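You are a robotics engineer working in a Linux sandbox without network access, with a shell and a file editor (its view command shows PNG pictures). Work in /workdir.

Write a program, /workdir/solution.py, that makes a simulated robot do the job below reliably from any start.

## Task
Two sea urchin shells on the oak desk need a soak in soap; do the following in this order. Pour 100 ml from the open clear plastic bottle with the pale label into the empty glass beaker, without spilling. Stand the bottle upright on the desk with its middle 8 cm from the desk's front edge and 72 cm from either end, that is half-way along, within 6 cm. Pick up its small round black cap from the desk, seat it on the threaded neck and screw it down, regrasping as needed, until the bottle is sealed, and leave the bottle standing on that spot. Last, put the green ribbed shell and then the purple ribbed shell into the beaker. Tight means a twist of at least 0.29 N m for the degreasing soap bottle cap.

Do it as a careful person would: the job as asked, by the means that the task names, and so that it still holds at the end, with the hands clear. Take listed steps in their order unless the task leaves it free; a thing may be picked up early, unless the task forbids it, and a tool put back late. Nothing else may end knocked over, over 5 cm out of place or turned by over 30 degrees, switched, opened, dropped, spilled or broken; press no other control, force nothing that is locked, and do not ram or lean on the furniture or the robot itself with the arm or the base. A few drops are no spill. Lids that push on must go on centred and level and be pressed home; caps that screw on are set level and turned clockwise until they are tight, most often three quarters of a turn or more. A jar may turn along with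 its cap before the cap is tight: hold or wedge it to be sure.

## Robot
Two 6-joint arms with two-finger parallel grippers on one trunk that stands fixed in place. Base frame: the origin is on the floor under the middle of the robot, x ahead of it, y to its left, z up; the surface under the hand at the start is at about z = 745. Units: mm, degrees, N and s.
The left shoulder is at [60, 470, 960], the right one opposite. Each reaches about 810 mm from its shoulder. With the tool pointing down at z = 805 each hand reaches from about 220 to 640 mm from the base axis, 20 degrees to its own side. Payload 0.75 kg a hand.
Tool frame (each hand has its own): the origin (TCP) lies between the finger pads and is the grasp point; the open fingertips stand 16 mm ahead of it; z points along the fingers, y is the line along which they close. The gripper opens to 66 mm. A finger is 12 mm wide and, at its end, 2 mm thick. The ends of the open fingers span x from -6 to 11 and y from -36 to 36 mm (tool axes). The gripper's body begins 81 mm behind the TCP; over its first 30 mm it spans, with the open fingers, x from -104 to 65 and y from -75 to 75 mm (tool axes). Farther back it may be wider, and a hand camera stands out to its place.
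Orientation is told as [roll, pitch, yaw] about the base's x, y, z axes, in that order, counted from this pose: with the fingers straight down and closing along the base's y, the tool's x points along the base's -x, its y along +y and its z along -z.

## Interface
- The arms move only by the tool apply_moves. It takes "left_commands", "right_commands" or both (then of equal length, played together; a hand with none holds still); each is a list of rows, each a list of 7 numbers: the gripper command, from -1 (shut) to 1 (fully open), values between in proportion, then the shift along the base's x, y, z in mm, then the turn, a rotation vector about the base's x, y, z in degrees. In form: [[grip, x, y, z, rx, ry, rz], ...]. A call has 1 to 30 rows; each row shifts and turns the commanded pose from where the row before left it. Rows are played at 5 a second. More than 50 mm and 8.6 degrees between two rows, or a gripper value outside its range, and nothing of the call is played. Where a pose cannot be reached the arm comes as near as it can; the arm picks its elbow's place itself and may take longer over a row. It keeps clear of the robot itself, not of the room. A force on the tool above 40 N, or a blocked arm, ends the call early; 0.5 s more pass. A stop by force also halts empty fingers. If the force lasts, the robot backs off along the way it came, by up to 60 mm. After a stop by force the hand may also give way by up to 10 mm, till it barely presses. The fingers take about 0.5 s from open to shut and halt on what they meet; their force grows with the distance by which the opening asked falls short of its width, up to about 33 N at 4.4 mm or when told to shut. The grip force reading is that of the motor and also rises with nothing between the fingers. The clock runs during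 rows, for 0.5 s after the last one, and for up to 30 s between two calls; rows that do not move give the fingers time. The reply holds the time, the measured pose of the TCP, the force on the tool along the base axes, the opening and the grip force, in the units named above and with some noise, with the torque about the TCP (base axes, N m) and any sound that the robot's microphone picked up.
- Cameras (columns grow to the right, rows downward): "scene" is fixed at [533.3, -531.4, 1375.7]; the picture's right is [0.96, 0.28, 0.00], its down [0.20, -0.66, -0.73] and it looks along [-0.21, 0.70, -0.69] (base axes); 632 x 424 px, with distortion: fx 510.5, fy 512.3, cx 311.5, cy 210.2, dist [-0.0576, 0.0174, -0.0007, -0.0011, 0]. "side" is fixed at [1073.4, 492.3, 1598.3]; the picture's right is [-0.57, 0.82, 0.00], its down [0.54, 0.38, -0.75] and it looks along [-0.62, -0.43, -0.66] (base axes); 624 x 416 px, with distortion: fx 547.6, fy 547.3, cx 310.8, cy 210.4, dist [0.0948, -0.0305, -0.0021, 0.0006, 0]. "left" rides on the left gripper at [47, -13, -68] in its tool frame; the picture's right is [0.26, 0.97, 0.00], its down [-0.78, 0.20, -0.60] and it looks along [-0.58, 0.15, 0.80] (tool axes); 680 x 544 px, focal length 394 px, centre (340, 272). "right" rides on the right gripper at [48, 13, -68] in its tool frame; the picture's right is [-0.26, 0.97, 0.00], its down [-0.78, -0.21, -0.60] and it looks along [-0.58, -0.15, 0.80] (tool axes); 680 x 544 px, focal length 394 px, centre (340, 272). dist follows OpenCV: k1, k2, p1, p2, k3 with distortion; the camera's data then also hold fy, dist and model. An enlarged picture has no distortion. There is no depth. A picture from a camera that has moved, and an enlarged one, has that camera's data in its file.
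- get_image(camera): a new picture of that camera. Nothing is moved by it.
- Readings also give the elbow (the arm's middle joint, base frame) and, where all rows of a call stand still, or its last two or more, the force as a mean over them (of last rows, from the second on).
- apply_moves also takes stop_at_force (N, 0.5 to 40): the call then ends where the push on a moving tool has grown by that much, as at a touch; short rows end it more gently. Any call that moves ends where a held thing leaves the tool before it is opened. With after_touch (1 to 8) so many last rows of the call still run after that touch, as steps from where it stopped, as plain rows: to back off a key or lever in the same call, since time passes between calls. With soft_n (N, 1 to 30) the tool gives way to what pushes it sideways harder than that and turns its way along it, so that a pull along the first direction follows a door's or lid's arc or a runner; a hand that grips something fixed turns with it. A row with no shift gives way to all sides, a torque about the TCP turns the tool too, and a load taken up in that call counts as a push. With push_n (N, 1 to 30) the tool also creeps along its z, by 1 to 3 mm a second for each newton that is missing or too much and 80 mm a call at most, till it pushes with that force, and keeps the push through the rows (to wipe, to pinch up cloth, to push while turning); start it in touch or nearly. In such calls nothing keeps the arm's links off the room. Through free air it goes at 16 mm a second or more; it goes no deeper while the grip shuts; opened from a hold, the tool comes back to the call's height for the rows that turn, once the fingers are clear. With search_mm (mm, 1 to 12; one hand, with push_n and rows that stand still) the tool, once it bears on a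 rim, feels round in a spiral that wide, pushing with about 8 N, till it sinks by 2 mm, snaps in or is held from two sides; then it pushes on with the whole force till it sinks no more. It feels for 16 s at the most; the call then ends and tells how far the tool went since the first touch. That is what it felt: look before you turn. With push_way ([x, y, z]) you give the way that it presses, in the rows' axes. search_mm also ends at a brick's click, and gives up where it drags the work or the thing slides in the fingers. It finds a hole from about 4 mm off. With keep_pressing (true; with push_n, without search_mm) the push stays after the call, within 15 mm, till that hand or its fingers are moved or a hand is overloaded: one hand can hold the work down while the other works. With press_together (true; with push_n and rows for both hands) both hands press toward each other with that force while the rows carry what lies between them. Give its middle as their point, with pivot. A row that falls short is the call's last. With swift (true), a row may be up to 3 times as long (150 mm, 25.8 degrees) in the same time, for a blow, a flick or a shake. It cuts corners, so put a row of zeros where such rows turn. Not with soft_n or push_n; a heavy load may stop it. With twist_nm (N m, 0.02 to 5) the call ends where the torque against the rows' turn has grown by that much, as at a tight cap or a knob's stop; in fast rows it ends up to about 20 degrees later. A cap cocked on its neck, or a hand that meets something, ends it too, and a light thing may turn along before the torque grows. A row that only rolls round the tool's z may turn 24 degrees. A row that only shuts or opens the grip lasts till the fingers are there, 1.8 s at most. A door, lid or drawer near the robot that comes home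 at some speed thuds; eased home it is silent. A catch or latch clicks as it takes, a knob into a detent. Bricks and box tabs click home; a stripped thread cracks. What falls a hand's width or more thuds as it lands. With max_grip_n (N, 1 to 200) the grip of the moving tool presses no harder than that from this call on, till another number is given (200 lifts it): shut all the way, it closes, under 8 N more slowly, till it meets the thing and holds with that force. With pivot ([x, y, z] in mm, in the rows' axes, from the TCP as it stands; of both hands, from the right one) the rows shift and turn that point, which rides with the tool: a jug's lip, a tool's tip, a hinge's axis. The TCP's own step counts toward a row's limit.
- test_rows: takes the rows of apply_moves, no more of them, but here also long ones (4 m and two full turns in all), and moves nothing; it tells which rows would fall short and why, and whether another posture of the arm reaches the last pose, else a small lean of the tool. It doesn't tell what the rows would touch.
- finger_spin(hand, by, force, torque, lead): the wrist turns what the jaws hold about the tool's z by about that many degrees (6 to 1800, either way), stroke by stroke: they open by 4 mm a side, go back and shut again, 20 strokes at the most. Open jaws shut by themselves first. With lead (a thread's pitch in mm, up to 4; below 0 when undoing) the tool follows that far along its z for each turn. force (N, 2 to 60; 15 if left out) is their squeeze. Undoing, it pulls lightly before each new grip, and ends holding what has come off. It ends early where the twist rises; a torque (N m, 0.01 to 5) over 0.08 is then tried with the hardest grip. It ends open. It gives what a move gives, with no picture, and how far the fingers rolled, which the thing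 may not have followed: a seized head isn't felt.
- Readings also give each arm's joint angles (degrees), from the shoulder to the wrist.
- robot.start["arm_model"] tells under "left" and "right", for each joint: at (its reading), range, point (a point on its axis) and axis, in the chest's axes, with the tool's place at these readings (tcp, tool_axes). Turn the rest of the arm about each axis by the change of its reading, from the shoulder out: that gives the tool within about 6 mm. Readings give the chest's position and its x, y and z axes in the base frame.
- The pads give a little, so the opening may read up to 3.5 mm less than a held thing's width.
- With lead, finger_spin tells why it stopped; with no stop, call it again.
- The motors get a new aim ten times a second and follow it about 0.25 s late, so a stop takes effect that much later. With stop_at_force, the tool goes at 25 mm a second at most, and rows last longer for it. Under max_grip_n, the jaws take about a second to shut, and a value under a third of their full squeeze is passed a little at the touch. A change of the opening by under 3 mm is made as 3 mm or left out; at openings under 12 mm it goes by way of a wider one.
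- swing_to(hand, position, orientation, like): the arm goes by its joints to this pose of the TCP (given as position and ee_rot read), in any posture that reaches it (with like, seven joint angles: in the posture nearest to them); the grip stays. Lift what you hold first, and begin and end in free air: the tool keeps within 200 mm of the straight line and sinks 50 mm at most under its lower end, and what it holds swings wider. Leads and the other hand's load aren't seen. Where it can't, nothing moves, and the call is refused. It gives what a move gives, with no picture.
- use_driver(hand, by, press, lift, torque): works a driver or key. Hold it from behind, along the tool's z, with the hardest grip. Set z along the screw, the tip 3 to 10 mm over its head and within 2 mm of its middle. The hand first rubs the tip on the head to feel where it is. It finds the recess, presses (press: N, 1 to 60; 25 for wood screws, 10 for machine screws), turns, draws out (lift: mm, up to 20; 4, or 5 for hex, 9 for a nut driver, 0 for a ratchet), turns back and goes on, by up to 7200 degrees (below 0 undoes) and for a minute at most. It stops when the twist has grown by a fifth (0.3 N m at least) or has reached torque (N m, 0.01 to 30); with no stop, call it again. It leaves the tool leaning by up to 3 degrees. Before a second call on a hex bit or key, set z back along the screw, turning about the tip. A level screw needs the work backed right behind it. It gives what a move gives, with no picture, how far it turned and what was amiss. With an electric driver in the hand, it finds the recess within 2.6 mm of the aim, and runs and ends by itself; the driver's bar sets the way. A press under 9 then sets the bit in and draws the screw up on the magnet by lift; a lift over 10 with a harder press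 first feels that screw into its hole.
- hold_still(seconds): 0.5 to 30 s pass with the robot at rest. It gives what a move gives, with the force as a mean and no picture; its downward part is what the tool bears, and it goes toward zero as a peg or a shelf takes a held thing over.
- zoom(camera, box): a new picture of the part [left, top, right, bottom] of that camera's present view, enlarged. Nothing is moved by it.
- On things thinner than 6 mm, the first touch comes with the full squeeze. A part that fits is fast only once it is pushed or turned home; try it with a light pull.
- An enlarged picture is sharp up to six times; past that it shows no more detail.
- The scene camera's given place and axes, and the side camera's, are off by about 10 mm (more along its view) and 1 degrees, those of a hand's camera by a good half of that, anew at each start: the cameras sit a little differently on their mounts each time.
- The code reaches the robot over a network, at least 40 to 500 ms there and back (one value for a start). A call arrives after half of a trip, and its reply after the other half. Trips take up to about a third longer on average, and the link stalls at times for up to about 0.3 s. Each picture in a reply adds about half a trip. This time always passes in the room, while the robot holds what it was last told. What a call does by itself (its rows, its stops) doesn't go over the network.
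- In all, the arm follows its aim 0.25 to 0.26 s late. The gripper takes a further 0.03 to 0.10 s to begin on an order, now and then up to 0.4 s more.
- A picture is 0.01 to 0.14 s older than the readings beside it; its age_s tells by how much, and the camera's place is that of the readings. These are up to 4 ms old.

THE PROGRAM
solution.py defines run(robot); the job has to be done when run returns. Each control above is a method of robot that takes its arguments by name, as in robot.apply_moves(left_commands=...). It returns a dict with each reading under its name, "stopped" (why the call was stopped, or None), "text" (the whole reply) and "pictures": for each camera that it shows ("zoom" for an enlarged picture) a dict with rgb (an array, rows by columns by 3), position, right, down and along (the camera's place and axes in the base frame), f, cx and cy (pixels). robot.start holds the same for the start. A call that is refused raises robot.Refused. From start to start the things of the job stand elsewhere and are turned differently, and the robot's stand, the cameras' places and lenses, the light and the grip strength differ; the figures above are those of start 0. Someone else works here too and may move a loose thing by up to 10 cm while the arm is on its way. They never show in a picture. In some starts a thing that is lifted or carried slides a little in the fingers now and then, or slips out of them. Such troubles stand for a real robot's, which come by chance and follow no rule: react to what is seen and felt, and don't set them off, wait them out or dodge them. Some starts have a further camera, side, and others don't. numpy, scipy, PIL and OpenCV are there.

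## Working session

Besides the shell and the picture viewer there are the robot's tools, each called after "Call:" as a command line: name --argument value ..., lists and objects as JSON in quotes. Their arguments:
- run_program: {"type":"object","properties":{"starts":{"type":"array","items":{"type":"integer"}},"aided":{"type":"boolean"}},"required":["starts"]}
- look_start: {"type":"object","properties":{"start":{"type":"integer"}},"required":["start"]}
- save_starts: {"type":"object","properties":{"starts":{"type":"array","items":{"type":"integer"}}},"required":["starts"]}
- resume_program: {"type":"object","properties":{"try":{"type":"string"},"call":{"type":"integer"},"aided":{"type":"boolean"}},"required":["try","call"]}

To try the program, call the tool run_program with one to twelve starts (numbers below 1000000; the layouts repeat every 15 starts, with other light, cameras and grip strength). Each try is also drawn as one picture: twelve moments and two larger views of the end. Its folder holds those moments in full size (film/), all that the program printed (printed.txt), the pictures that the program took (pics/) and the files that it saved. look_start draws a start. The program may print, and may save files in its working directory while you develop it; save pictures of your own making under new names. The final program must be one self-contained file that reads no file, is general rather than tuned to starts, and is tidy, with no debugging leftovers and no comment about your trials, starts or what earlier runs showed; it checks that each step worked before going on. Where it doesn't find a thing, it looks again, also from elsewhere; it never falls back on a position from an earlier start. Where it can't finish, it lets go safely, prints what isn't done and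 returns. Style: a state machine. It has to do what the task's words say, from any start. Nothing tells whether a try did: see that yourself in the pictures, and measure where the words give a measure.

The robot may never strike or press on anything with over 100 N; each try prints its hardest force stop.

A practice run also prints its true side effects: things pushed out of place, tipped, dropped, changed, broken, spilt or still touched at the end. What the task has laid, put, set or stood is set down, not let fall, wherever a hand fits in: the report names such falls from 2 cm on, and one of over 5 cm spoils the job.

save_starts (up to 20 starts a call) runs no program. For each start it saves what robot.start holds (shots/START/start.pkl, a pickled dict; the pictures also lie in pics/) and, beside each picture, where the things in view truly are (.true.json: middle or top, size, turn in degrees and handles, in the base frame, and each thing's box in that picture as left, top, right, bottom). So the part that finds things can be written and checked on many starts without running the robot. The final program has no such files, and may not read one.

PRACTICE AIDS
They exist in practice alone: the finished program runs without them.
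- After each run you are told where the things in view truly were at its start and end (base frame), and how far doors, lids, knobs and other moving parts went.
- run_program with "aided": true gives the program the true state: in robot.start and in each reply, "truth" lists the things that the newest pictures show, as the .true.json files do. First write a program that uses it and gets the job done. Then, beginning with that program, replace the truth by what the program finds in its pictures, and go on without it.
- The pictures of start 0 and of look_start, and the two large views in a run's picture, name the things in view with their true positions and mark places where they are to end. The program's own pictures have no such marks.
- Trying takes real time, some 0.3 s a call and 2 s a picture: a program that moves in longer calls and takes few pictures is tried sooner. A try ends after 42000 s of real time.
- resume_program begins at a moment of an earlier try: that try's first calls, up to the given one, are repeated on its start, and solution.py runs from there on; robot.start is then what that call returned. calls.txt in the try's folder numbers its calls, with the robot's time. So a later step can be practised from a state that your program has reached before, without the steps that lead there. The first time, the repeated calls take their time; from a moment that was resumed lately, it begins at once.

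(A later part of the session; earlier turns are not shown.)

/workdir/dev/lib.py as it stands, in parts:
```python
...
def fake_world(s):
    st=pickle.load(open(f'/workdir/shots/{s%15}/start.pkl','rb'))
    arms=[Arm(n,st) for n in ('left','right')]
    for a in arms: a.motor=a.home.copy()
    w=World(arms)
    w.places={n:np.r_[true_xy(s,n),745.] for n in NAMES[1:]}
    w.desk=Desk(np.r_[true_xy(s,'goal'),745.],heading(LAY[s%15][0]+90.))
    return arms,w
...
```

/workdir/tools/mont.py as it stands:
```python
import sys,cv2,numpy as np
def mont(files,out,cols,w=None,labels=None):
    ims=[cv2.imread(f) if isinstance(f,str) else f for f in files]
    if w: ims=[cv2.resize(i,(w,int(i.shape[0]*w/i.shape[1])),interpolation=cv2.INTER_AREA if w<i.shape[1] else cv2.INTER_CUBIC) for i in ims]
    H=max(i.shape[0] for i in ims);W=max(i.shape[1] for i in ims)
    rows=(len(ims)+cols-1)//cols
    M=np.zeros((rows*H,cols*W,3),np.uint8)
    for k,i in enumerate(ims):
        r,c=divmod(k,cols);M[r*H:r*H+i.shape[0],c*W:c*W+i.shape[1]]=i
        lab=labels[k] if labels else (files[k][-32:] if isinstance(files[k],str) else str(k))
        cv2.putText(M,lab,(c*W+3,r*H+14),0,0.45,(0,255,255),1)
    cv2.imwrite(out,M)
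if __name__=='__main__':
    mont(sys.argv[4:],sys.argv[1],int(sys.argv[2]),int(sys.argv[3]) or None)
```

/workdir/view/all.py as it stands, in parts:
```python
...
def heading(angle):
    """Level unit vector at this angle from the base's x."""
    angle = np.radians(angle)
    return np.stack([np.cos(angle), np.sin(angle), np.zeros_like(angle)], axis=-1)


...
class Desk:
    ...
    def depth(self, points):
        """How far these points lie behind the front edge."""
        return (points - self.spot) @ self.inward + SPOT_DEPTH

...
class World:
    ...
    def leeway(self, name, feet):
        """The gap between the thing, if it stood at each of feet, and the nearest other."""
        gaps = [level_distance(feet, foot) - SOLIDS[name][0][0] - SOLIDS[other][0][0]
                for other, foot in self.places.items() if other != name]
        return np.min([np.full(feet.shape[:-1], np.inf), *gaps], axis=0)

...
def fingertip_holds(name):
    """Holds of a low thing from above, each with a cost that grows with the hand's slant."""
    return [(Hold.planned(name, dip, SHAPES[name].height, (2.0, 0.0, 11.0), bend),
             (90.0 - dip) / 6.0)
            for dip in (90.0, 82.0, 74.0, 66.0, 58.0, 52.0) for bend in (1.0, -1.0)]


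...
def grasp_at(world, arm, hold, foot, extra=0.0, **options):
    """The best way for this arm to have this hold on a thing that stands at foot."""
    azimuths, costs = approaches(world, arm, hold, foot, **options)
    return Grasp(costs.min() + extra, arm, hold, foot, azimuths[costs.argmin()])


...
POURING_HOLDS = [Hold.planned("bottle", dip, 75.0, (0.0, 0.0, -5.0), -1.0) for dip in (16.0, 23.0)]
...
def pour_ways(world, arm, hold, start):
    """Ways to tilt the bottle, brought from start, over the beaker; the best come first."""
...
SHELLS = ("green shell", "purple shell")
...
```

```bash
cd /workdir/dev; cat > t_43.py <<'EOF'
from lib import *
import lib
lib.log=lambda *a:None
def one(L):
    arms,w=fake_world(L); r=np.random.default_rng(L); b0=w.places['beaker']; P=dict(w.places); n=bad=bad1=nop=0
    for _ in range(400):
        w.places=dict(P); p=b0+heading(r.uniform(0,360))*r.uniform(30,100)
        if not(45<w.desk.depth(p)<285 and p[0]>260 and w.leeway('beaker',p)>15): continue
        n+=1; w.places['beaker']=p
        nop+=not any(pour_ways(w,a,h,P['bottle']) and np.isfinite(grasp_at(w,a,h,P['bottle']).cost) for a in arms for h in POURING_HOLDS)
        w.places['bottle']=w.desk.spot; w.places.pop('cap')
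        for name in SHELLS:
            ok=lambda **k: any(np.isfinite(grasp_at(w,a,h,P[name],**k).cost) for h,_ in fingertip_holds(name) for a in arms)
            if not ok():
                bad+=1; bad1+=not ok(least=0.); break
        if n==40: break
    return 'L%d n%d nopour %d noshell %d even at 0: %d'%(L,n,nop,bad,bad1)
from multiprocessing import Pool
with Pool(2) as p: print('\n'.join(p.map(one,range(15),1)))
EOF
time OMP_NUM_THREADS=1 python t_43.py
```

```text
L0 n40 nopour 6 noshell 0 even at 0: 0
L1 n40 nopour 0 noshell 0 even at 0: 0
L2 n40 nopour 0 noshell 0 even at 0: 0
L3 n40 nopour 0 noshell 0 even at 0: 0
L4 n40 nopour 0 noshell 0 even at 0: 0
L5 n40 nopour 0 noshell 0 even at 0: 0
L6 n40 nopour 0 noshell 0 even at 0: 0
L7 n40 nopour 0 noshell 0 even at 0: 0
L8 n40 nopour 0 noshell 0 even at 0: 0
L9 n40 nopour 0 noshell 0 even at 0: 0
L10 n40 nopour 0 noshell 0 even at 0: 0
L11 n40 nopour 0 noshell 0 even at 0: 0
L12 n40 nopour 5 noshell 0 even at 0: 0
L13 n40 nopour 0 noshell 0 even at 0: 0
L14 n40 nopour 0 noshell 0 even at 0: 0
real	0m8.439s
user	0m15.337s
sys	0m0.345s
```

```bash
cd /workdir && python tools/build.py /tmp/v6.py && cp /tmp/v6.py solution.py && cp /tmp/v6.py view/v6.py && wc -l solution.py && python -c "import solution" && diff /tmp/v5.py /tmp/v6.py
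```

```text
left? 6 Units are mm, degrees, N and ml; places are in the robot's base frame.
left? 109 same way round on both arms; all methods also take stacks of them."""
left? 533 can read as a force that stops it; then it goes on from there, a few times at most."""
left? 2219 raises a Setback; then the hands recover and the state is tried again."""
2489 lines
unused ['_', '__getitem__']
2489 solution.py
1554c1554
<     def carry(self, arm, place, axes):
---
>     def carry(self, arm, place, axes, lookout=None):
1556c1556,1557
<         bottle goes in short legs, so that it is not dragged far if it slides down."""
---
>         bottle goes in short legs, so that it is not dragged far if it slides down. Before
>         each leg, lookout is called with the rest of the way."""
1563,1564c1564,1567
<         legs = len(path) // 13 + 1 if arm.hold.name == "bottle" else 1
<         for leg in np.array_split(path, legs):
---
>         legs = np.array_split(path, len(path) // 13 + 1 if arm.hold.name == "bottle" else 1)
>         for k, leg in enumerate(legs):
>             if lookout:
>                 lookout(np.vstack([arm.joints, *legs[k:]]))
1757c1760
<         self.least_seen = before.least_seen if before else 0.47     # of the beaker's sides
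---
>         self.alarms = before.alarms if before else 0    # each makes the checks more lenient
1782a1786,1790
>     def rim_in_sight(self, crowd):
>         rim = self.beaker + SHAPES["beaker"].height * UP
>         above, _ = self.crew.world.vantages(self.watcher, rim, *RIM_SIGHTS, ("beaker",), crowd)
>         return len(above) > 10
> 
1785,1788c1793
<         rim = self.beaker + SHAPES["beaker"].height * UP
<         above, _ = self.crew.world.vantages(self.watcher, rim, *RIM_SIGHTS, ("beaker",),
<                                             self.crowd())
<         return len(above) > 10 and len(self.vantages()) > 10
---
>         return self.rim_in_sight(self.crowd()) and len(self.vantages()) > 10
1815,1816c1820,1821
<             if self.gauge.beaker_seen(view) < self.least_seen:
<                 self.least_seen -= 0.06         # it may be the picture that is poor
---
>             if self.gauge.beaker_seen(view) < 0.47 - 0.05 * self.alarms:
>                 self.alarms += 1
1822a1828,1845
>     def check_beaker(self, crowd, within):
>         """Has the watcher, clear of crowd, check that the beaker is within so many mm of its
>         place. Gives that place as the watcher sees it."""
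>         beaker, _ = self.crew.measure("beaker", self.beaker, self.watcher, RIM_SIGHTS, crowd)
>         if beaker is None:
>             self.alarms += 1
>             raise Missing("beaker")
>         if level_distance(beaker, self.beaker) > within:
>             self.crew.world.places["beaker"] = beaker
>             raise Setback("the beaker has been moved")
>         return beaker
> 
>     def look_ahead(self, path):
>         """Checks, if the watcher can, that the beaker has not been put into the bottle's way."""
>         crowd = self.crew.world.balls(self.arm, np.vstack([path[::4], path[-1]]))
>         if self.alarms < 2 and self.rim_in_sight(crowd):
>             self.check_beaker(crowd, 18.0)
> 
1830,1835c1853
<         beaker, _ = crew.measure("beaker", self.beaker, self.watcher, RIM_SIGHTS, self.crowd())
<         if beaker is None:
<             raise Missing("beaker")
<         if level_distance(beaker, self.beaker) > 12.0:
<             crew.world.places["beaker"] = beaker
<             raise Setback("the beaker has been moved")
---
>         beaker = self.check_beaker(self.crowd(), 12.0)
1846c1864
<         crew.carry(self.arm, *self.pose(0.0))
---
>         crew.carry(self.arm, *self.pose(0.0), self.look_ahead)
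2260c2278
<             raise Setback(f"the {missing} was not found")
---
>             raise BadHold(f"the {missing} was not found")       # the laden hand may hide it
```

Call:
run_program --starts '[134,136,137,138,139,140,141,142,143,144,146,148]'

```text
start 134: the program ran to its end; ended at 772 s after 436 calls; force stops 0; side effects: none; picture: runs/040_start134/film.png
truly, at the start (base frame, mm): degreasing soap bottle middle [323.0, 75.0, 824.0], turned 89.0 degrees; lab beaker middle [462.0, 258.0, 792.0], turned 29.0 degrees; desk top top [590.0, 210.0, 745.0], turned -90.0 degrees; sea urchin shell middle [420.0, 58.0, 757.0], turned 84.0 degrees; sea urchin shell middle [497.0, 110.0, 757.0], turned -126.0 degrees; degreasing soap bottle cap middle [330.0, 320.0, 753.0], turned -90.0 degrees; folded invoice middle [385.0, 505.0, 745.0], its own corners [[271.0, 534.0, 745.0], [441.0, 401.0, 745.0], [499.0, 476.0, 745.0], [330.0, 609.0, 745.0]], 100% lying open; keyboard middle [625.0, 155.0, 753.0], turned -89.0 degrees
truly, at the end (base frame, mm): degreasing soap bottle middle [332.0, 203.0, 824.0], turned 97.0 degrees; lab beaker middle [462.0, 258.0, 792.0], turned 29.0 degrees; desk top top [590.0, 210.0, 745.0], turned -90.0 degrees; sea urchin shell middle [454.0, 264.0, 783.0], turned 98.0 degrees; sea urchin shell middle [476.0, 249.0, 788.0], turned -114.0 degrees; degreasing soap bottle cap middle [332.0, 203.0, 899.0], turned -16.0 degrees; folded invoice middle [385.0, 505.0, 745.0], its own corners [[271.0, 534.0, 745.0], [441.0, 401.0, 745.0], [499.0, 476.0, 745.0], [330.0, 609.0, 745.0]], 100% lying open; earbud case lid middle [339.0, 700.0, 765.0], turned to -0.0 degrees (shut 0.0, open 110.0); leaflet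 middle [460.0, 585.0, 745.0], its own corners [[356.0, 617.0, 745.0], [509.0, 488.0, 745.0], [564.0, 553.0, 745.0], [411.0, 682.0, 745.0]], 100% lying open; earbud case middle [340.0, 700.0, 753.0], turned -78.0 degrees
truly, parts that move: earbud case lid turns from 0 (shut) to 110 (open) degrees: -0 at the start, -0 to -0 on the way, -0 at the end; wide monitor power button slides from 0 (shut) to 3 (open) mm: -0 at the start, -0 to -0 on the way, -0 at the end; desk lamp shade turns from -10 (shut) to 45 (open) degrees: -0 at the start, -0 to -0 on the way, -0 at the end; desk lamp upper arm turns from -30 (shut) to 40 (open) degrees: -0 at the start, -0 to -0 on the way, -0 at the end; desk lamp lower arm turns from -30 (shut) to 20 (open) degrees: -0 at the start, -0 to -0 on the way, -0 at the end; desk lamp switch turns from 0 (shut) to 50 (open) degrees: -0 at the start, -0 to -0 on the way, -0 at the end; laptop lid turns from 0 (shut) to 125 (open) degrees: 97 at the start, 97 to 97 on the way, 97 at the end; laptop power button slides from 0 (shut) to 3 (open) mm: -0 at the start, -0 to -0 on the way, -0 at the end
Poured 104 ml.
The job is done.

start 136: the program ran to its end; ended at 823 s after 424 calls; force stops 0; side effects: none; picture: runs/040_start136/film.png
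truly, at the start (base frame, mm): degreasing soap bottle middle [397.0, 89.0, 824.0], turned 48.0 degrees; lab beaker middle [510.0, 349.0, 792.0], turned -56.0 degrees; desk top top [640.0, 210.0, 745.0], turned -90.0 degrees; sea urchin shell middle [506.0, -53.0, 757.0], turned -96.0 degrees; sea urchin shell middle [555.0, 114.0, 757.0], turned 70.0 degrees; degreasing soap bottle cap middle [380.0, 320.0, 753.0], turned -90.0 degrees
truly, at the end (base frame, mm): degreasing soap bottle middle [375.0, 191.0, 824.0], turned 39.0 degrees; lab beaker middle [510.0, 349.0, 792.0], turned -56.0 degrees; desk top top [640.0, 210.0, 745.0], turned -90.0 degrees; sea urchin shell middle [516.0, 358.0, 782.0], turned -53.0 degrees; sea urchin shell middle [508.0, 333.0, 788.0], turned 111.0 degrees; degreasing soap bottle cap middle [375.0, 191.0, 898.0], turned -45.0 degrees; folded invoice middle [435.0, 505.0, 745.0], its own corners [[321.0, 534.0, 745.0], [491.0, 401.0, 745.0], [549.0, 476.0, 745.0], [380.0, 609.0, 745.0]], 100% lying open; earbud case lid middle [389.0, 700.0, 765.0], turned to -0.0 degrees (shut 0.0, open 110.0); leaflet middle [510.0, 585.0, 745.0], its own corners [[406.0, 617.0, 745.0], [559.0, 488.0, 745.0], [614.0, 553.0, 745.0], [461.0, 682.0, 745.0]], 100% lying open; earbud case middle [390.0, 700.0, 753.0], turned -78.0 degrees
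truly, parts that move: earbud case lid turns from 0 (shut) to 110 (open) degrees: -0 at the start, -0 to -0 on the way, -0 at the end; laptop lid turns from 0 (shut) to 125 (open) degrees: 97 at the start, 97 to 97 on the way, 97 at the end; laptop power button slides from 0 (shut) to 3 (open) mm: -0 at the start, -0 to -0 on the way, -0 at the end; desk lamp shade turns from -10 (shut) to 45 (open) degrees: -0 at the start, -0 to -0 on the way, -0 at the end; desk lamp lower arm turns from -30 (shut) to 20 (open) degrees: -0 at the start, -0 to -0 on the way, -0 at the end; desk lamp switch turns from 0 (shut) to 50 (open) degrees: -0 at the start, -0 to -0 on the way, -0 at the end; wide monitor power button slides from 0 (shut) to 3 (open) mm: -0 at the start, -0 to -0 on the way, -0 at the end
Poured 100 ml.
The job is done.

start 137: the program ran to its end; ended at 555 s after 268 calls; force stops 0; side effects: none; picture: runs/040_start137/film.png
truly, at the start (base frame, mm): degreasing soap bottle middle [430.0, -4.0, 824.0], turned -11.0 degrees; lab beaker middle [547.0, 20.0, 792.0], turned 39.0 degrees; desk top top [672.0, -92.0, 745.0], turned -135.0 degrees; sea urchin shell middle [349.0, -168.0, 757.0], turned -42.0 degrees; sea urchin shell middle [503.0, -81.0, 757.0], turned 104.0 degrees; degreasing soap bottle cap middle [566.0, 170.0, 753.0], turned -135.0 degrees; mouse mat middle [339.0, -410.0, 746.0], turned -139.0 degrees; computer mouse middle [389.0, -431.0, 767.0], turned -65.0 degrees; keyboard middle [658.0, -156.0, 753.0], turned -134.0 degrees
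truly, at the end (base frame, mm): degreasing soap bottle middle [555.0, 87.0, 824.0], turned -27.0 degrees; lab beaker middle [472.0, 19.0, 792.0], turned 41.0 degrees; desk top top [672.0, -92.0, 745.0], turned -135.0 degrees; sea urchin shell middle [349.0, -168.0, 757.0], turned -42.0 degrees; sea urchin shell middle [503.0, -81.0, 757.0], turned 104.0 degrees; desk lamp shade middle [439.0, -678.0, 1059.0], turned to -0.0 degrees (shut -10.0, open 45.0); wide monitor power button middle [508.0, -579.0, 861.0], slid to -0.0 (shut 0.0, open 3.0); desk lamp lower arm middle [385.0, -760.0, 930.0], turned to -0.0 degrees (shut -30.0, open 20.0); computer mouse middle [389.0, -431.0, 767.0], turned -65.0 degrees; mouse mat middle [339.0, -410.0, 746.0], turned -139.0 degrees; desk lamp switch middle [367.0, -699.0, 783.0], turned to -0.0 degrees (shut 0.0, open 50.0); desk lamp middle [407.0, -739.0, 770.0], turned -135.0 degrees
truly, parts that move: wide monitor power button slides from 0 (shut) to 3 (open) mm: -0 at the start, -0 to -0 on the way, -0 at the end; desk lamp switch turns from 0 (shut) to 50 (open) degrees: -0 at the start, -0 to -0 on the way, -0 at the end; desk lamp shade turns from -10 (shut) to 45 (open) degrees: -0 at the start, -0 to -0 on the way, -0 at the end; desk lamp upper arm turns from -30 (shut) to 40 (open) degrees: -0 at the start, -0 to -0 on the way, -0 at the end; desk lamp lower arm turns from -30 (shut) to 20 (open) degrees: -0 at the start, -0 to -0 on the way, -0 at the end; earbud case lid turns from 0 (shut) to 110 (open) degrees: -0 at the start, -0 to -0 on the way, -0 at the end
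Setback in pour: the beaker is no longer where it was
Poured 96 ml.
Setback in stand_bottle: there is no way to stand the bottle
Setback in take_bottle: there is no way to take the bottle
Setback in take_bottle: there is no way to take the bottle
Setback in take_bottle: there is no way to take the bottle
Setback in take_bottle: there is no way to take the bottle
Setback in take_bottle: there is no way to take the bottle
Setback in take_bottle: there is no way to take the bottle
Setback in take_bottle: there is no way to take the bottle
Setback in take_bottle: there is no way to take the bottle
Setback in take_bottle: there is no way to take the bottle
Setback in take_bottle: there is no way to take the bottle
Setback in take_bottle: there is no way to take the bottle
Setback in take_bottle: there is no way to take the bottle
Not done: stand the bottle on its spot; screw the cap down; put the green shell into the beaker; put the purple shell into the beaker

start 138: the program ran to its end; ended at 969 s after 490 calls; force stops 0; side effects: none; picture: runs/040_start138/film.png
truly, at the start (base frame, mm): degreasing soap bottle middle [419.0, 256.0, 824.0], turned 137.0 degrees; lab beaker middle [510.0, 262.0, 792.0], turned -90.0 degrees; desk top top [590.0, 210.0, 745.0], turned -90.0 degrees; sea urchin shell middle [444.0, 22.0, 757.0], turned -6.0 degrees; sea urchin shell middle [445.0, 124.0, 757.0], turned 112.0 degrees; degreasing soap bottle cap middle [330.0, 320.0, 753.0], turned -90.0 degrees; folded invoice middle [385.0, 505.0, 745.0], its own corners [[271.0, 534.0, 745.0], [440.0, 401.0, 745.0], [499.0, 476.0, 745.0], [330.0, 609.0, 745.0]], 100% lying open; mouse mat middle [580.0, -250.0, 746.0], turned -94.0 degrees; computer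 mouse middle [630.0, -230.0, 767.0], turned -20.0 degrees
truly, at the end (base frame, mm): degreasing soap bottle middle [341.0, 196.0, 824.0], turned 99.0 degrees; lab beaker middle [510.0, 262.0, 792.0], turned -90.0 degrees; desk top top [590.0, 210.0, 745.0], turned -90.0 degrees; sea urchin shell middle [520.0, 262.0, 782.0], turned 18.0 degrees; sea urchin shell middle [495.0, 255.0, 787.0], turned 137.0 degrees; degreasing soap bottle cap middle [341.0, 196.0, 899.0], turned -10.0 degrees; folded invoice middle [385.0, 505.0, 745.0], its own corners [[271.0, 534.0, 745.0], [440.0, 401.0, 745.0], [499.0, 476.0, 745.0], [330.0, 609.0, 745.0]], 100% lying open; leaflet middle [460.0, 585.0, 745.0], its own corners [[356.0, 617.0, 745.0], [509.0, 488.0, 745.0], [564.0, 553.0, 745.0], [411.0, 682.0, 745.0]], 100% lying open; earbud case lid middle [339.0, 700.0, 765.0], turned to -0.0 degrees (shut 0.0, open 110.0); earbud case middle [340.0, 700.0, 753.0], turned -78.0 degrees
truly, parts that move: earbud case lid turns from 0 (shut) to 110 (open) degrees: -0 at the start, -0 to -0 on the way, -0 at the end; wide monitor power button slides from 0 (shut) to 3 (open) mm: -0 at the start, -0 to -0 on the way, -0 at the end; desk lamp shade turns from -10 (shut) to 45 (open) degrees: -0 at the start, -0 to -0 on the way, -0 at the end; laptop lid turns from 0 (shut) to 125 (open) degrees: 97 at the start, 97 to 97 on the way, 97 at the end; laptop power button slides from 0 (shut) to 3 (open) mm: -0 at the start, -0 to -0 on the way, -0 at the end
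Poured 100 ml.
Setback in take_shell: the purple shell is no longer where it was
The job is done.

start 139: the program ran to its end; ended at 858 s after 440 calls; force stops 0; side effects: none; picture: runs/040_start139/film.png
truly, at the start (base frame, mm): degreasing soap bottle middle [449.0, 250.0, 824.0], turned -173.0 degrees; lab beaker middle [534.0, 135.0, 792.0], turned 9.0 degrees; desk top top [640.0, 160.0, 745.0], turned -90.0 degrees; sea urchin shell middle [458.0, -26.0, 757.0], turned -39.0 degrees; sea urchin shell middle [425.0, 85.0, 757.0], turned -5.0 degrees; degreasing soap bottle cap middle [380.0, 270.0, 753.0], turned -90.0 degrees; folded invoice middle [435.0, 455.0, 745.0], its own corners [[321.0, 484.0, 745.0], [490.0, 351.0, 745.0], [549.0, 426.0, 745.0], [380.0, 559.0, 745.0]], 100% lying open
truly, at the end (base frame, mm): degreasing soap bottle middle [360.0, 161.0, 824.0], turned 179.0 degrees; lab beaker middle [534.0, 135.0, 792.0], turned 9.0 degrees; desk top top [640.0, 160.0, 745.0], turned -90.0 degrees; sea urchin shell middle [544.0, 128.0, 783.0], turned -17.0 degrees; sea urchin shell middle [523.0, 144.0, 789.0], turned -19.0 degrees; folded invoice middle [435.0, 455.0, 745.0], its own corners [[321.0, 484.0, 745.0], [490.0, 351.0, 745.0], [549.0, 426.0, 745.0], [380.0, 559.0, 745.0]], 100% lying open; degreasing soap bottle cap middle [360.0, 161.0, 899.0], turned -32.0 degrees; earbud case lid middle [389.0, 650.0, 765.0], turned to -0.0 degrees (shut 0.0, open 110.0); earbud case middle [390.0, 650.0, 753.0], turned -78.0 degrees; leaflet middle [510.0, 535.0, 745.0], its own corners [[406.0, 567.0, 745.0], [559.0, 438.0, 745.0], [614.0, 503.0, 745.0], [461.0, 632.0, 745.0]], 100% lying open
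truly, parts that move: earbud case lid turns from 0 (shut) to 110 (open) degrees: -0 at the start, -0 to -0 on the way, -0 at the end; desk lamp shade turns from -10 (shut) to 45 (open) degrees: -0 at the start, -0 to -0 on the way, -0 at the end; desk lamp upper arm turns from -30 (shut) to 40 (open) degrees: -0 at the start, -0 to -0 on the way, -0 at the end; desk lamp lower arm turns from -30 (shut) to 20 (open) degrees: -0 at the start, -0 to -0 on the way, -0 at the end; desk lamp switch turns from 0 (shut) to 50 (open) degrees: -0 at the start, -0 to -0 on the way, -0 at the end; laptop power button slides from 0 (shut) to 3 (open) mm: -0 at the start, -0 to -0 on the way, -0 at the end; laptop lid turns from 0 (shut) to 125 (open) degrees: 97 at the start, 97 to 97 on the way, 97 at the end; right desk pedestal first drawer slides from 0 (shut) to 459 (open) mm: 0 at the start, 0 to 0 on the way, 0 at the end
Poured 103 ml.
The job is done.

start 140: the program ran to its end; ended at 861 s after 446 calls; force stops 0; side effects: none; picture: runs/040_start140/film.png
truly, at the start (base frame, mm): degreasing soap bottle middle [373.0, 69.0, 824.0], turned 59.0 degrees; lab beaker middle [525.0, 296.0, 792.0], turned -101.0 degrees; desk top top [640.0, 160.0, 745.0], turned -90.0 degrees; sea urchin shell middle [463.0, 88.0, 757.0], turned 167.0 degrees; sea urchin shell middle [518.0, 150.0, 757.0], turned 98.0 degrees; degreasing soap bottle cap middle [380.0, 270.0, 753.0], turned -90.0 degrees; folded invoice middle [435.0, 455.0, 745.0], its own corners [[321.0, 484.0, 745.0], [491.0, 351.0, 745.0], [549.0, 426.0, 745.0], [380.0, 559.0, 745.0]], 100% lying open; leaflet middle [510.0, 535.0, 745.0], its own corners [[406.0, 567.0, 745.0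], [559.0, 438.0, 745.0], [614.0, 503.0, 745.0], [461.0, 632.0, 745.0]], 100% lying open
truly, at the end (base frame, mm): degreasing soap bottle middle [378.0, 163.0, 824.0], turned 62.0 degrees; lab beaker middle [525.0, 296.0, 792.0], turned -101.0 degrees; desk top top [640.0, 160.0, 745.0], turned -90.0 degrees; sea urchin shell middle [535.0, 298.0, 783.0], turned -119.0 degrees; sea urchin shell middle [510.0, 291.0, 789.0], turned 112.0 degrees; folded invoice middle [435.0, 455.0, 745.0], its own corners [[321.0, 484.0, 745.0], [491.0, 351.0, 745.0], [549.0, 426.0, 745.0], [380.0, 559.0, 745.0]], 100% lying open; degreasing soap bottle cap middle [378.0, 163.0, 899.0], turned -6.0 degrees; earbud case lid middle [389.0, 650.0, 765.0], turned to -0.0 degrees (shut 0.0, open 110.0); earbud case middle [390.0, 650.0, 753.0], turned -78.0 degrees; leaflet middle [510.0, 535.0, 745.0], its own corners [[406.0, 567.0, 745.0], [559.0, 438.0, 745.0], [614.0, 503.0, 745.0], [461.0, 632.0, 745.0]], 100% lying open
truly, parts that move: earbud case lid turns from 0 (shut) to 110 (open) degrees: -0 at the start, -0 to -0 on the way, -0 at the end; laptop lid turns from 0 (shut) to 125 (open) degrees: 97 at the start, 97 to 97 on the way, 97 at the end; laptop power button slides from 0 (shut) to 3 (open) mm: -0 at the start, -0 to -0 on the way, -0 at the end
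Poured 104 ml.
The job is done.

start 141: the program ran to its end; ended at 850 s after 413 calls; force stops 0; side effects: none; picture: runs/040_start141/film.png
truly, at the start (base frame, mm): degreasing soap bottle middle [439.0, -120.0, 824.0], turned 2.0 degrees; lab beaker middle [601.0, -107.0, 792.0], turned 41.0 degrees; desk top top [672.0, -163.0, 745.0], turned -135.0 degrees; sea urchin shell middle [438.0, -282.0, 757.0], turned 111.0 degrees; sea urchin shell middle [522.0, -185.0, 757.0], turned -111.0 degrees; mouse mat middle [339.0, -481.0, 746.0], turned -139.0 degrees; computer mouse middle [389.0, -502.0, 767.0], turned -65.0 degrees; degreasing soap bottle cap middle [566.0, 99.0, 753.0], turned -135.0 degrees; keyboard middle [658.0, -226.0, 753.0], turned -134.0 degrees
truly, at the end (base frame, mm): degreasing soap bottle middle [485.0, 27.0, 824.0], turned 8.0 degrees; lab beaker middle [601.0, -107.0, 792.0], turned 41.0 degrees; desk top top [672.0, -163.0, 745.0], turned -135.0 degrees; sea urchin shell middle [606.0, -96.0, 781.0], turned 120.0 degrees; sea urchin shell middle [597.0, -120.0, 787.0], turned -79.0 degrees; desk lamp shade middle [439.0, -749.0, 1059.0], turned to -0.0 degrees (shut -10.0, open 45.0); computer mouse middle [389.0, -502.0, 767.0], turned -65.0 degrees; mouse mat middle [339.0, -481.0, 746.0], turned -139.0 degrees; wide monitor power button middle [508.0, -650.0, 861.0], slid to -0.0 (shut 0.0, open 3.0); desk lamp lower arm middle [385.0, -831.0, 930.0], turned to -0.0 degrees (shut -30.0, open 20.0); desk lamp switch middle [367.0, -770.0, 783.0], turned to -0.0 degrees (shut 0.0, open 50.0)
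truly, parts that move: wide monitor power button slides from 0 (shut) to 3 (open) mm: -0 at the start, -0 to -0 on the way, -0 at the end; desk lamp shade turns from -10 (shut) to 45 (open) degrees: -0 at the start, -0 to -0 on the way, -0 at the end; desk lamp upper arm turns from -30 (shut) to 40 (open) degrees: -0 at the start, -0 to -0 on the way, -0 at the end; desk lamp lower arm turns from -30 (shut) to 20 (open) degrees: -0 at the start, -0 to -0 on the way, -0 at the end; desk lamp switch turns from 0 (shut) to 50 (open) degrees: -0 at the start, -0 to -0 on the way, -0 at the end; earbud case lid turns from 0 (shut) to 110 (open) degrees: -0 at the start, -0 to -0 on the way, -0 at the end
Poured 97 ml.
The job is done.

start 142: the program ran to its end; ended at 792 s after 423 calls; force stops 0; side effects: none; picture: runs/040_start142/film.png
truly, at the start (base frame, mm): degreasing soap bottle middle [393.0, 246.0, 824.0], turned 46.0 degrees; lab beaker middle [525.0, 279.0, 792.0], turned -102.0 degrees; desk top top [640.0, 210.0, 745.0], turned -90.0 degrees; sea urchin shell middle [475.0, 21.0, 757.0], turned 90.0 degrees; sea urchin shell middle [554.0, 42.0, 757.0], turned -134.0 degrees; degreasing soap bottle cap middle [380.0, 320.0, 753.0], turned -90.0 degrees; mouse mat middle [630.0, -250.0, 746.0], turned -94.0 degrees
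truly, at the end (base frame, mm): degreasing soap bottle middle [376.0, 196.0, 824.0], turned 40.0 degrees; lab beaker middle [525.0, 279.0, 792.0], turned -102.0 degrees; desk top top [640.0, 210.0, 745.0], turned -90.0 degrees; sea urchin shell middle [516.0, 269.0, 781.0], turned 111.0 degrees; sea urchin shell middle [537.0, 286.0, 787.0], turned -113.0 degrees; degreasing soap bottle cap middle [376.0, 196.0, 899.0], turned -7.0 degrees; folded invoice middle [435.0, 505.0, 745.0], its own corners [[321.0, 534.0, 745.0], [490.0, 401.0, 745.0], [549.0, 476.0, 745.0], [380.0, 609.0, 745.0]], 100% lying open; earbud case lid middle [389.0, 700.0, 765.0], turned to -0.0 degrees (shut 0.0, open 110.0); earbud case middle [390.0, 700.0, 753.0], turned -78.0 degrees; leaflet middle [510.0, 585.0, 745.0], its own corners [[406.0, 617.0, 745.0], [559.0, 488.0, 745.0], [614.0, 553.0, 745.0], [461.0, 682.0, 745.0]], 100% lying open
truly, parts that move: earbud case lid turns from 0 (shut) to 110 (open) degrees: -0 at the start, -0 to -0 on the way, -0 at the end; laptop lid turns from 0 (shut) to 125 (open) degrees: 97 at the start, 97 to 97 on the way, 97 at the end; laptop power button slides from 0 (shut) to 3 (open) mm: -0 at the start, -0 to -0 on the way, -0 at the end; wide monitor power button slides from 0 (shut) to 3 (open) mm: -0 at the start, -0 to -0 on the way, -0 at the end
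Poured 100 ml.
The job is done.

start 143: the program ran to its end; ended at 1061 s after 508 calls; force stops 0; side effects: none; picture: runs/040_start143/film.png
truly, at the start (base frame, mm): degreasing soap bottle middle [431.0, 148.0, 824.0], turned -82.0 degrees; lab beaker middle [541.0, 299.0, 792.0], turned 5.0 degrees; desk top top [640.0, 160.0, 745.0], turned -90.0 degrees; sea urchin shell middle [528.0, -48.0, 757.0], turned 167.0 degrees; sea urchin shell middle [463.0, 44.0, 757.0], turned 149.0 degrees; degreasing soap bottle cap middle [380.0, 270.0, 753.0], turned -90.0 degrees; folded invoice middle [435.0, 455.0, 745.0], its own corners [[321.0, 484.0, 745.0], [491.0, 351.0, 745.0], [549.0, 426.0, 745.0], [380.0, 559.0, 745.0]], 100% lying open
truly, at the end (base frame, mm): degreasing soap bottle middle [380.0, 155.0, 824.0], turned -95.0 degrees; lab beaker middle [541.0, 299.0, 792.0], turned 5.0 degrees; desk top top [640.0, 160.0, 745.0], turned -90.0 degrees; sea urchin shell middle [537.0, 308.0, 782.0], turned 173.0 degrees; sea urchin shell middle [551.0, 286.0, 788.0], turned -169.0 degrees; folded invoice middle [435.0, 455.0, 745.0], its own corners [[321.0, 484.0, 745.0], [491.0, 351.0, 745.0], [549.0, 426.0, 745.0], [380.0, 559.0, 745.0]], 100% lying open; earbud case lid middle [389.0, 650.0, 765.0], turned to -0.0 degrees (shut 0.0, open 110.0); degreasing soap bottle cap middle [380.0, 155.0, 899.0], turned -4.0 degrees; earbud case middle [390.0, 650.0, 753.0], turned -78.0 degrees; leaflet middle [510.0, 535.0, 745.0], its own corners [[406.0, 567.0, 745.0], [559.0, 438.0, 745.0], [614.0, 503.0, 745.0], [461.0, 632.0, 745.0]], 100% lying open
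truly, parts that move: earbud case lid turns from 0 (shut) to 110 (open) degrees: -0 at the start, -0 to -0 on the way, -0 at the end; laptop lid turns from 0 (shut) to 125 (open) degrees: 97 at the start, 97 to 97 on the way, 97 at the end; desk lamp shade turns from -10 (shut) to 45 (open) degrees: -0 at the start, -0 to -0 on the way, -0 at the end; desk lamp upper arm turns from -30 (shut) to 40 (open) degrees: -0 at the start, -0 to -0 on the way, -0 at the end; desk lamp lower arm turns from -30 (shut) to 20 (open) degrees: -0 at the start, -0 to -0 on the way, -0 at the end; desk lamp switch turns from 0 (shut) to 50 (open) degrees: -0 at the start, -0 to -0 on the way, -0 at the end; laptop power button slides from 0 (shut) to 3 (open) mm: -0 at the start, -0 to -0 on the way, -0 at the end; right desk pedestal first drawer slides from 0 (shut) to 459 (open) mm: 0 at the start, 0 to 0 on the way, 0 at the end
Poured 102 ml.
Setback in seat_cap: the cap has slid in the fingers
The job is done.

start 144: the program ran to its end; ended at 953 s after 476 calls; force stops 0; side effects: none; picture: runs/040_start144/film.png
truly, at the start (base frame, mm): degreasing soap bottle middle [496.0, 107.0, 824.0], turned -128.0 degrees; lab beaker middle [587.0, 247.0, 792.0], turned -141.0 degrees; desk top top [690.0, 160.0, 745.0], turned -90.0 degrees; sea urchin shell middle [471.0, 0.0, 757.0], turned -169.0 degrees; sea urchin shell middle [546.0, -20.0, 757.0], turned -138.0 degrees; degreasing soap bottle cap middle [430.0, 270.0, 753.0], turned -90.0 degrees
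truly, at the end (base frame, mm): degreasing soap bottle middle [421.0, 168.0, 824.0], turned -164.0 degrees; lab beaker middle [587.0, 247.0, 792.0], turned -141.0 degrees; desk top top [690.0, 160.0, 745.0], turned -90.0 degrees; sea urchin shell middle [583.0, 255.0, 781.0], turned -132.0 degrees; sea urchin shell middle [593.0, 231.0, 788.0], turned -135.0 degrees; degreasing soap bottle cap middle [421.0, 168.0, 899.0], turned 2.0 degrees; earbud case lid middle [439.0, 650.0, 765.0], turned to -0.0 degrees (shut 0.0, open 110.0); folded invoice middle [485.0, 455.0, 745.0], its own corners [[371.0, 484.0, 745.0], [541.0, 351.0, 745.0], [599.0, 426.0, 745.0], [430.0, 559.0, 745.0]], 100% lying open; earbud case middle [440.0, 650.0, 753.0], turned -78.0 degrees; leaflet middle [560.0, 535.0, 745.0], its own corners [[456.0, 567.0, 745.0], [609.0, 438.0, 745.0], [664.0, 503.0, 745.0], [511.0, 632.0, 745.0]], 100% lying open
truly, parts that move: earbud case lid turns from 0 (shut) to 110 (open) degrees: -0 at the start, -0 to -0 on the way, -0 at the end; laptop lid turns from 0 (shut) to 125 (open) degrees: 97 at the start, 97 to 97 on the way, 97 at the end; laptop power button slides from 0 (shut) to 3 (open) mm: -0 at the start, -0 to -0 on the way, -0 at the end; wide monitor power button slides from 0 (shut) to 3 (open) mm: -0 at the start, -0 to -0 on the way, -0 at the end
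Poured 99 ml.
The job is done.

start 146: the program ran to its end; ended at 846 s after 416 calls; force stops 0; side effects: none; picture: runs/040_start146/film.png
truly, at the start (base frame, mm): degreasing soap bottle middle [427.0, -188.0, 824.0], turned -167.0 degrees; lab beaker middle [521.0, -63.0, 792.0], turned 96.0 degrees; desk top top [566.0, -269.0, 745.0], turned -135.0 degrees; sea urchin shell middle [337.0, -248.0, 757.0], turned -33.0 degrees; sea urchin shell middle [418.0, -291.0, 757.0], turned -135.0 degrees; wide monitor middle [678.0, -508.0, 981.0], turned -135.0 degrees; degreasing soap bottle cap middle [460.0, -7.0, 753.0], turned -135.0 degrees; keyboard middle [552.0, -332.0, 753.0], turned -134.0 degrees; computer mouse middle [283.0, -608.0, 767.0], turned -65.0 degrees; china chick middle [654.0, -449.0, 766.0], turned -135.0 degrees; mouse mat middle [233.0, -587.0, 746.0], turned -139.0 degrees
truly, at the end (base frame, mm): degreasing soap bottle middle [361.0, -79.0, 824.0], turned -168.0 degrees; lab beaker middle [521.0, -63.0, 792.0], turned 96.0 degrees; desk top top [566.0, -269.0, 745.0], turned -135.0 degrees; sea urchin shell middle [525.0, -71.0, 782.0], turned -12.0 degrees; sea urchin shell middle [518.0, -47.0, 787.0], turned -108.0 degrees; computer mouse middle [283.0, -608.0, 767.0], turned -65.0 degrees; mouse mat middle [233.0, -587.0, 746.0], turned -139.0 degrees; wide monitor power button middle [402.0, -756.0, 861.0], slid to -0.0 (shut 0.0, open 3.0); wide monitor middle [678.0, -508.0, 981.0], turned -135.0 degrees
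truly, parts that move: earbud case lid turns from 0 (shut) to 110 (open) degrees: -0 at the start, -0 to -0 on the way, -0 at the end; desk lamp shade turns from -10 (shut) to 45 (open) degrees: -0 at the start, -0 to -0 on the way, -0 at the end; wide monitor power button slides from 0 (shut) to 3 (open) mm: -0 at the start, -0 to -0 on the way, -0 at the end; laptop power button slides from 0 (shut) to 3 (open) mm: -0 at the start, -0 to -0 on the way, -0 at the end
Poured 100 ml.
The job is done.

start 148: the program ran to its end; ended at 863 s after 384 calls; force stops 0; side effects: none; picture: runs/040_start148/film.png
truly, at the start (base frame, mm): degreasing soap bottle middle [384.0, 169.0, 824.0], turned -142.0 degrees; lab beaker middle [501.0, 187.0, 792.0], turned -95.0 degrees; desk top top [590.0, 160.0, 745.0], turned -90.0 degrees; sea urchin shell middle [433.0, -16.0, 757.0], turned -133.0 degrees; sea urchin shell middle [511.0, 99.0, 757.0], turned 83.0 degrees; degreasing soap bottle cap middle [330.0, 270.0, 753.0], turned -90.0 degrees; folded invoice middle [385.0, 455.0, 745.0], its own corners [[271.0, 484.0, 745.0], [440.0, 351.0, 745.0], [499.0, 426.0, 745.0], [330.0, 559.0, 745.0]], 100% lying open
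truly, at the end (base frame, mm): degreasing soap bottle middle [332.0, 155.0, 824.0], turned -163.0 degrees; lab beaker middle [501.0, 187.0, 792.0], turned -95.0 degrees; desk top top [590.0, 160.0, 745.0], turned -90.0 degrees; sea urchin shell middle [497.0, 196.0, 782.0], turned -117.0 degrees; sea urchin shell middle [506.0, 169.0, 787.0], turned 27.0 degrees; folded invoice middle [385.0, 455.0, 745.0], its own corners [[271.0, 484.0, 745.0], [440.0, 351.0, 745.0], [499.0, 426.0, 745.0], [330.0, 559.0, 745.0]], 100% lying open; earbud case lid middle [339.0, 650.0, 765.0], turned to -0.0 degrees (shut 0.0, open 110.0); degreasing soap bottle cap middle [332.0, 155.0, 899.0], turned -14.0 degrees; earbud case middle [340.0, 650.0, 753.0], turned -78.0 degrees; leaflet middle [460.0, 535.0, 745.0], its own corners [[356.0, 567.0, 745.0], [509.0, 438.0, 745.0], [564.0, 503.0, 745.0], [411.0, 632.0, 745.0]], 100% lying open
truly, parts that move: earbud case lid turns from 0 (shut) to 110 (open) degrees: -0 at the start, -0 to -0 on the way, -0 at the end; laptop lid turns from 0 (shut) to 125 (open) degrees: 97 at the start, 97 to 97 on the way, 97 at the end; desk lamp shade turns from -10 (shut) to 45 (open) degrees: -0 at the start, -0 to -0 on the way, -0 at the end; desk lamp lower arm turns from -30 (shut) to 20 (open) degrees: -0 at the start, -0 to -0 on the way, -0 at the end; desk lamp switch turns from 0 (shut) to 50 (open) degrees: -0 at the start, -0 to -0 on the way, -0 at the end
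Poured 99 ml.
The job is done.
```

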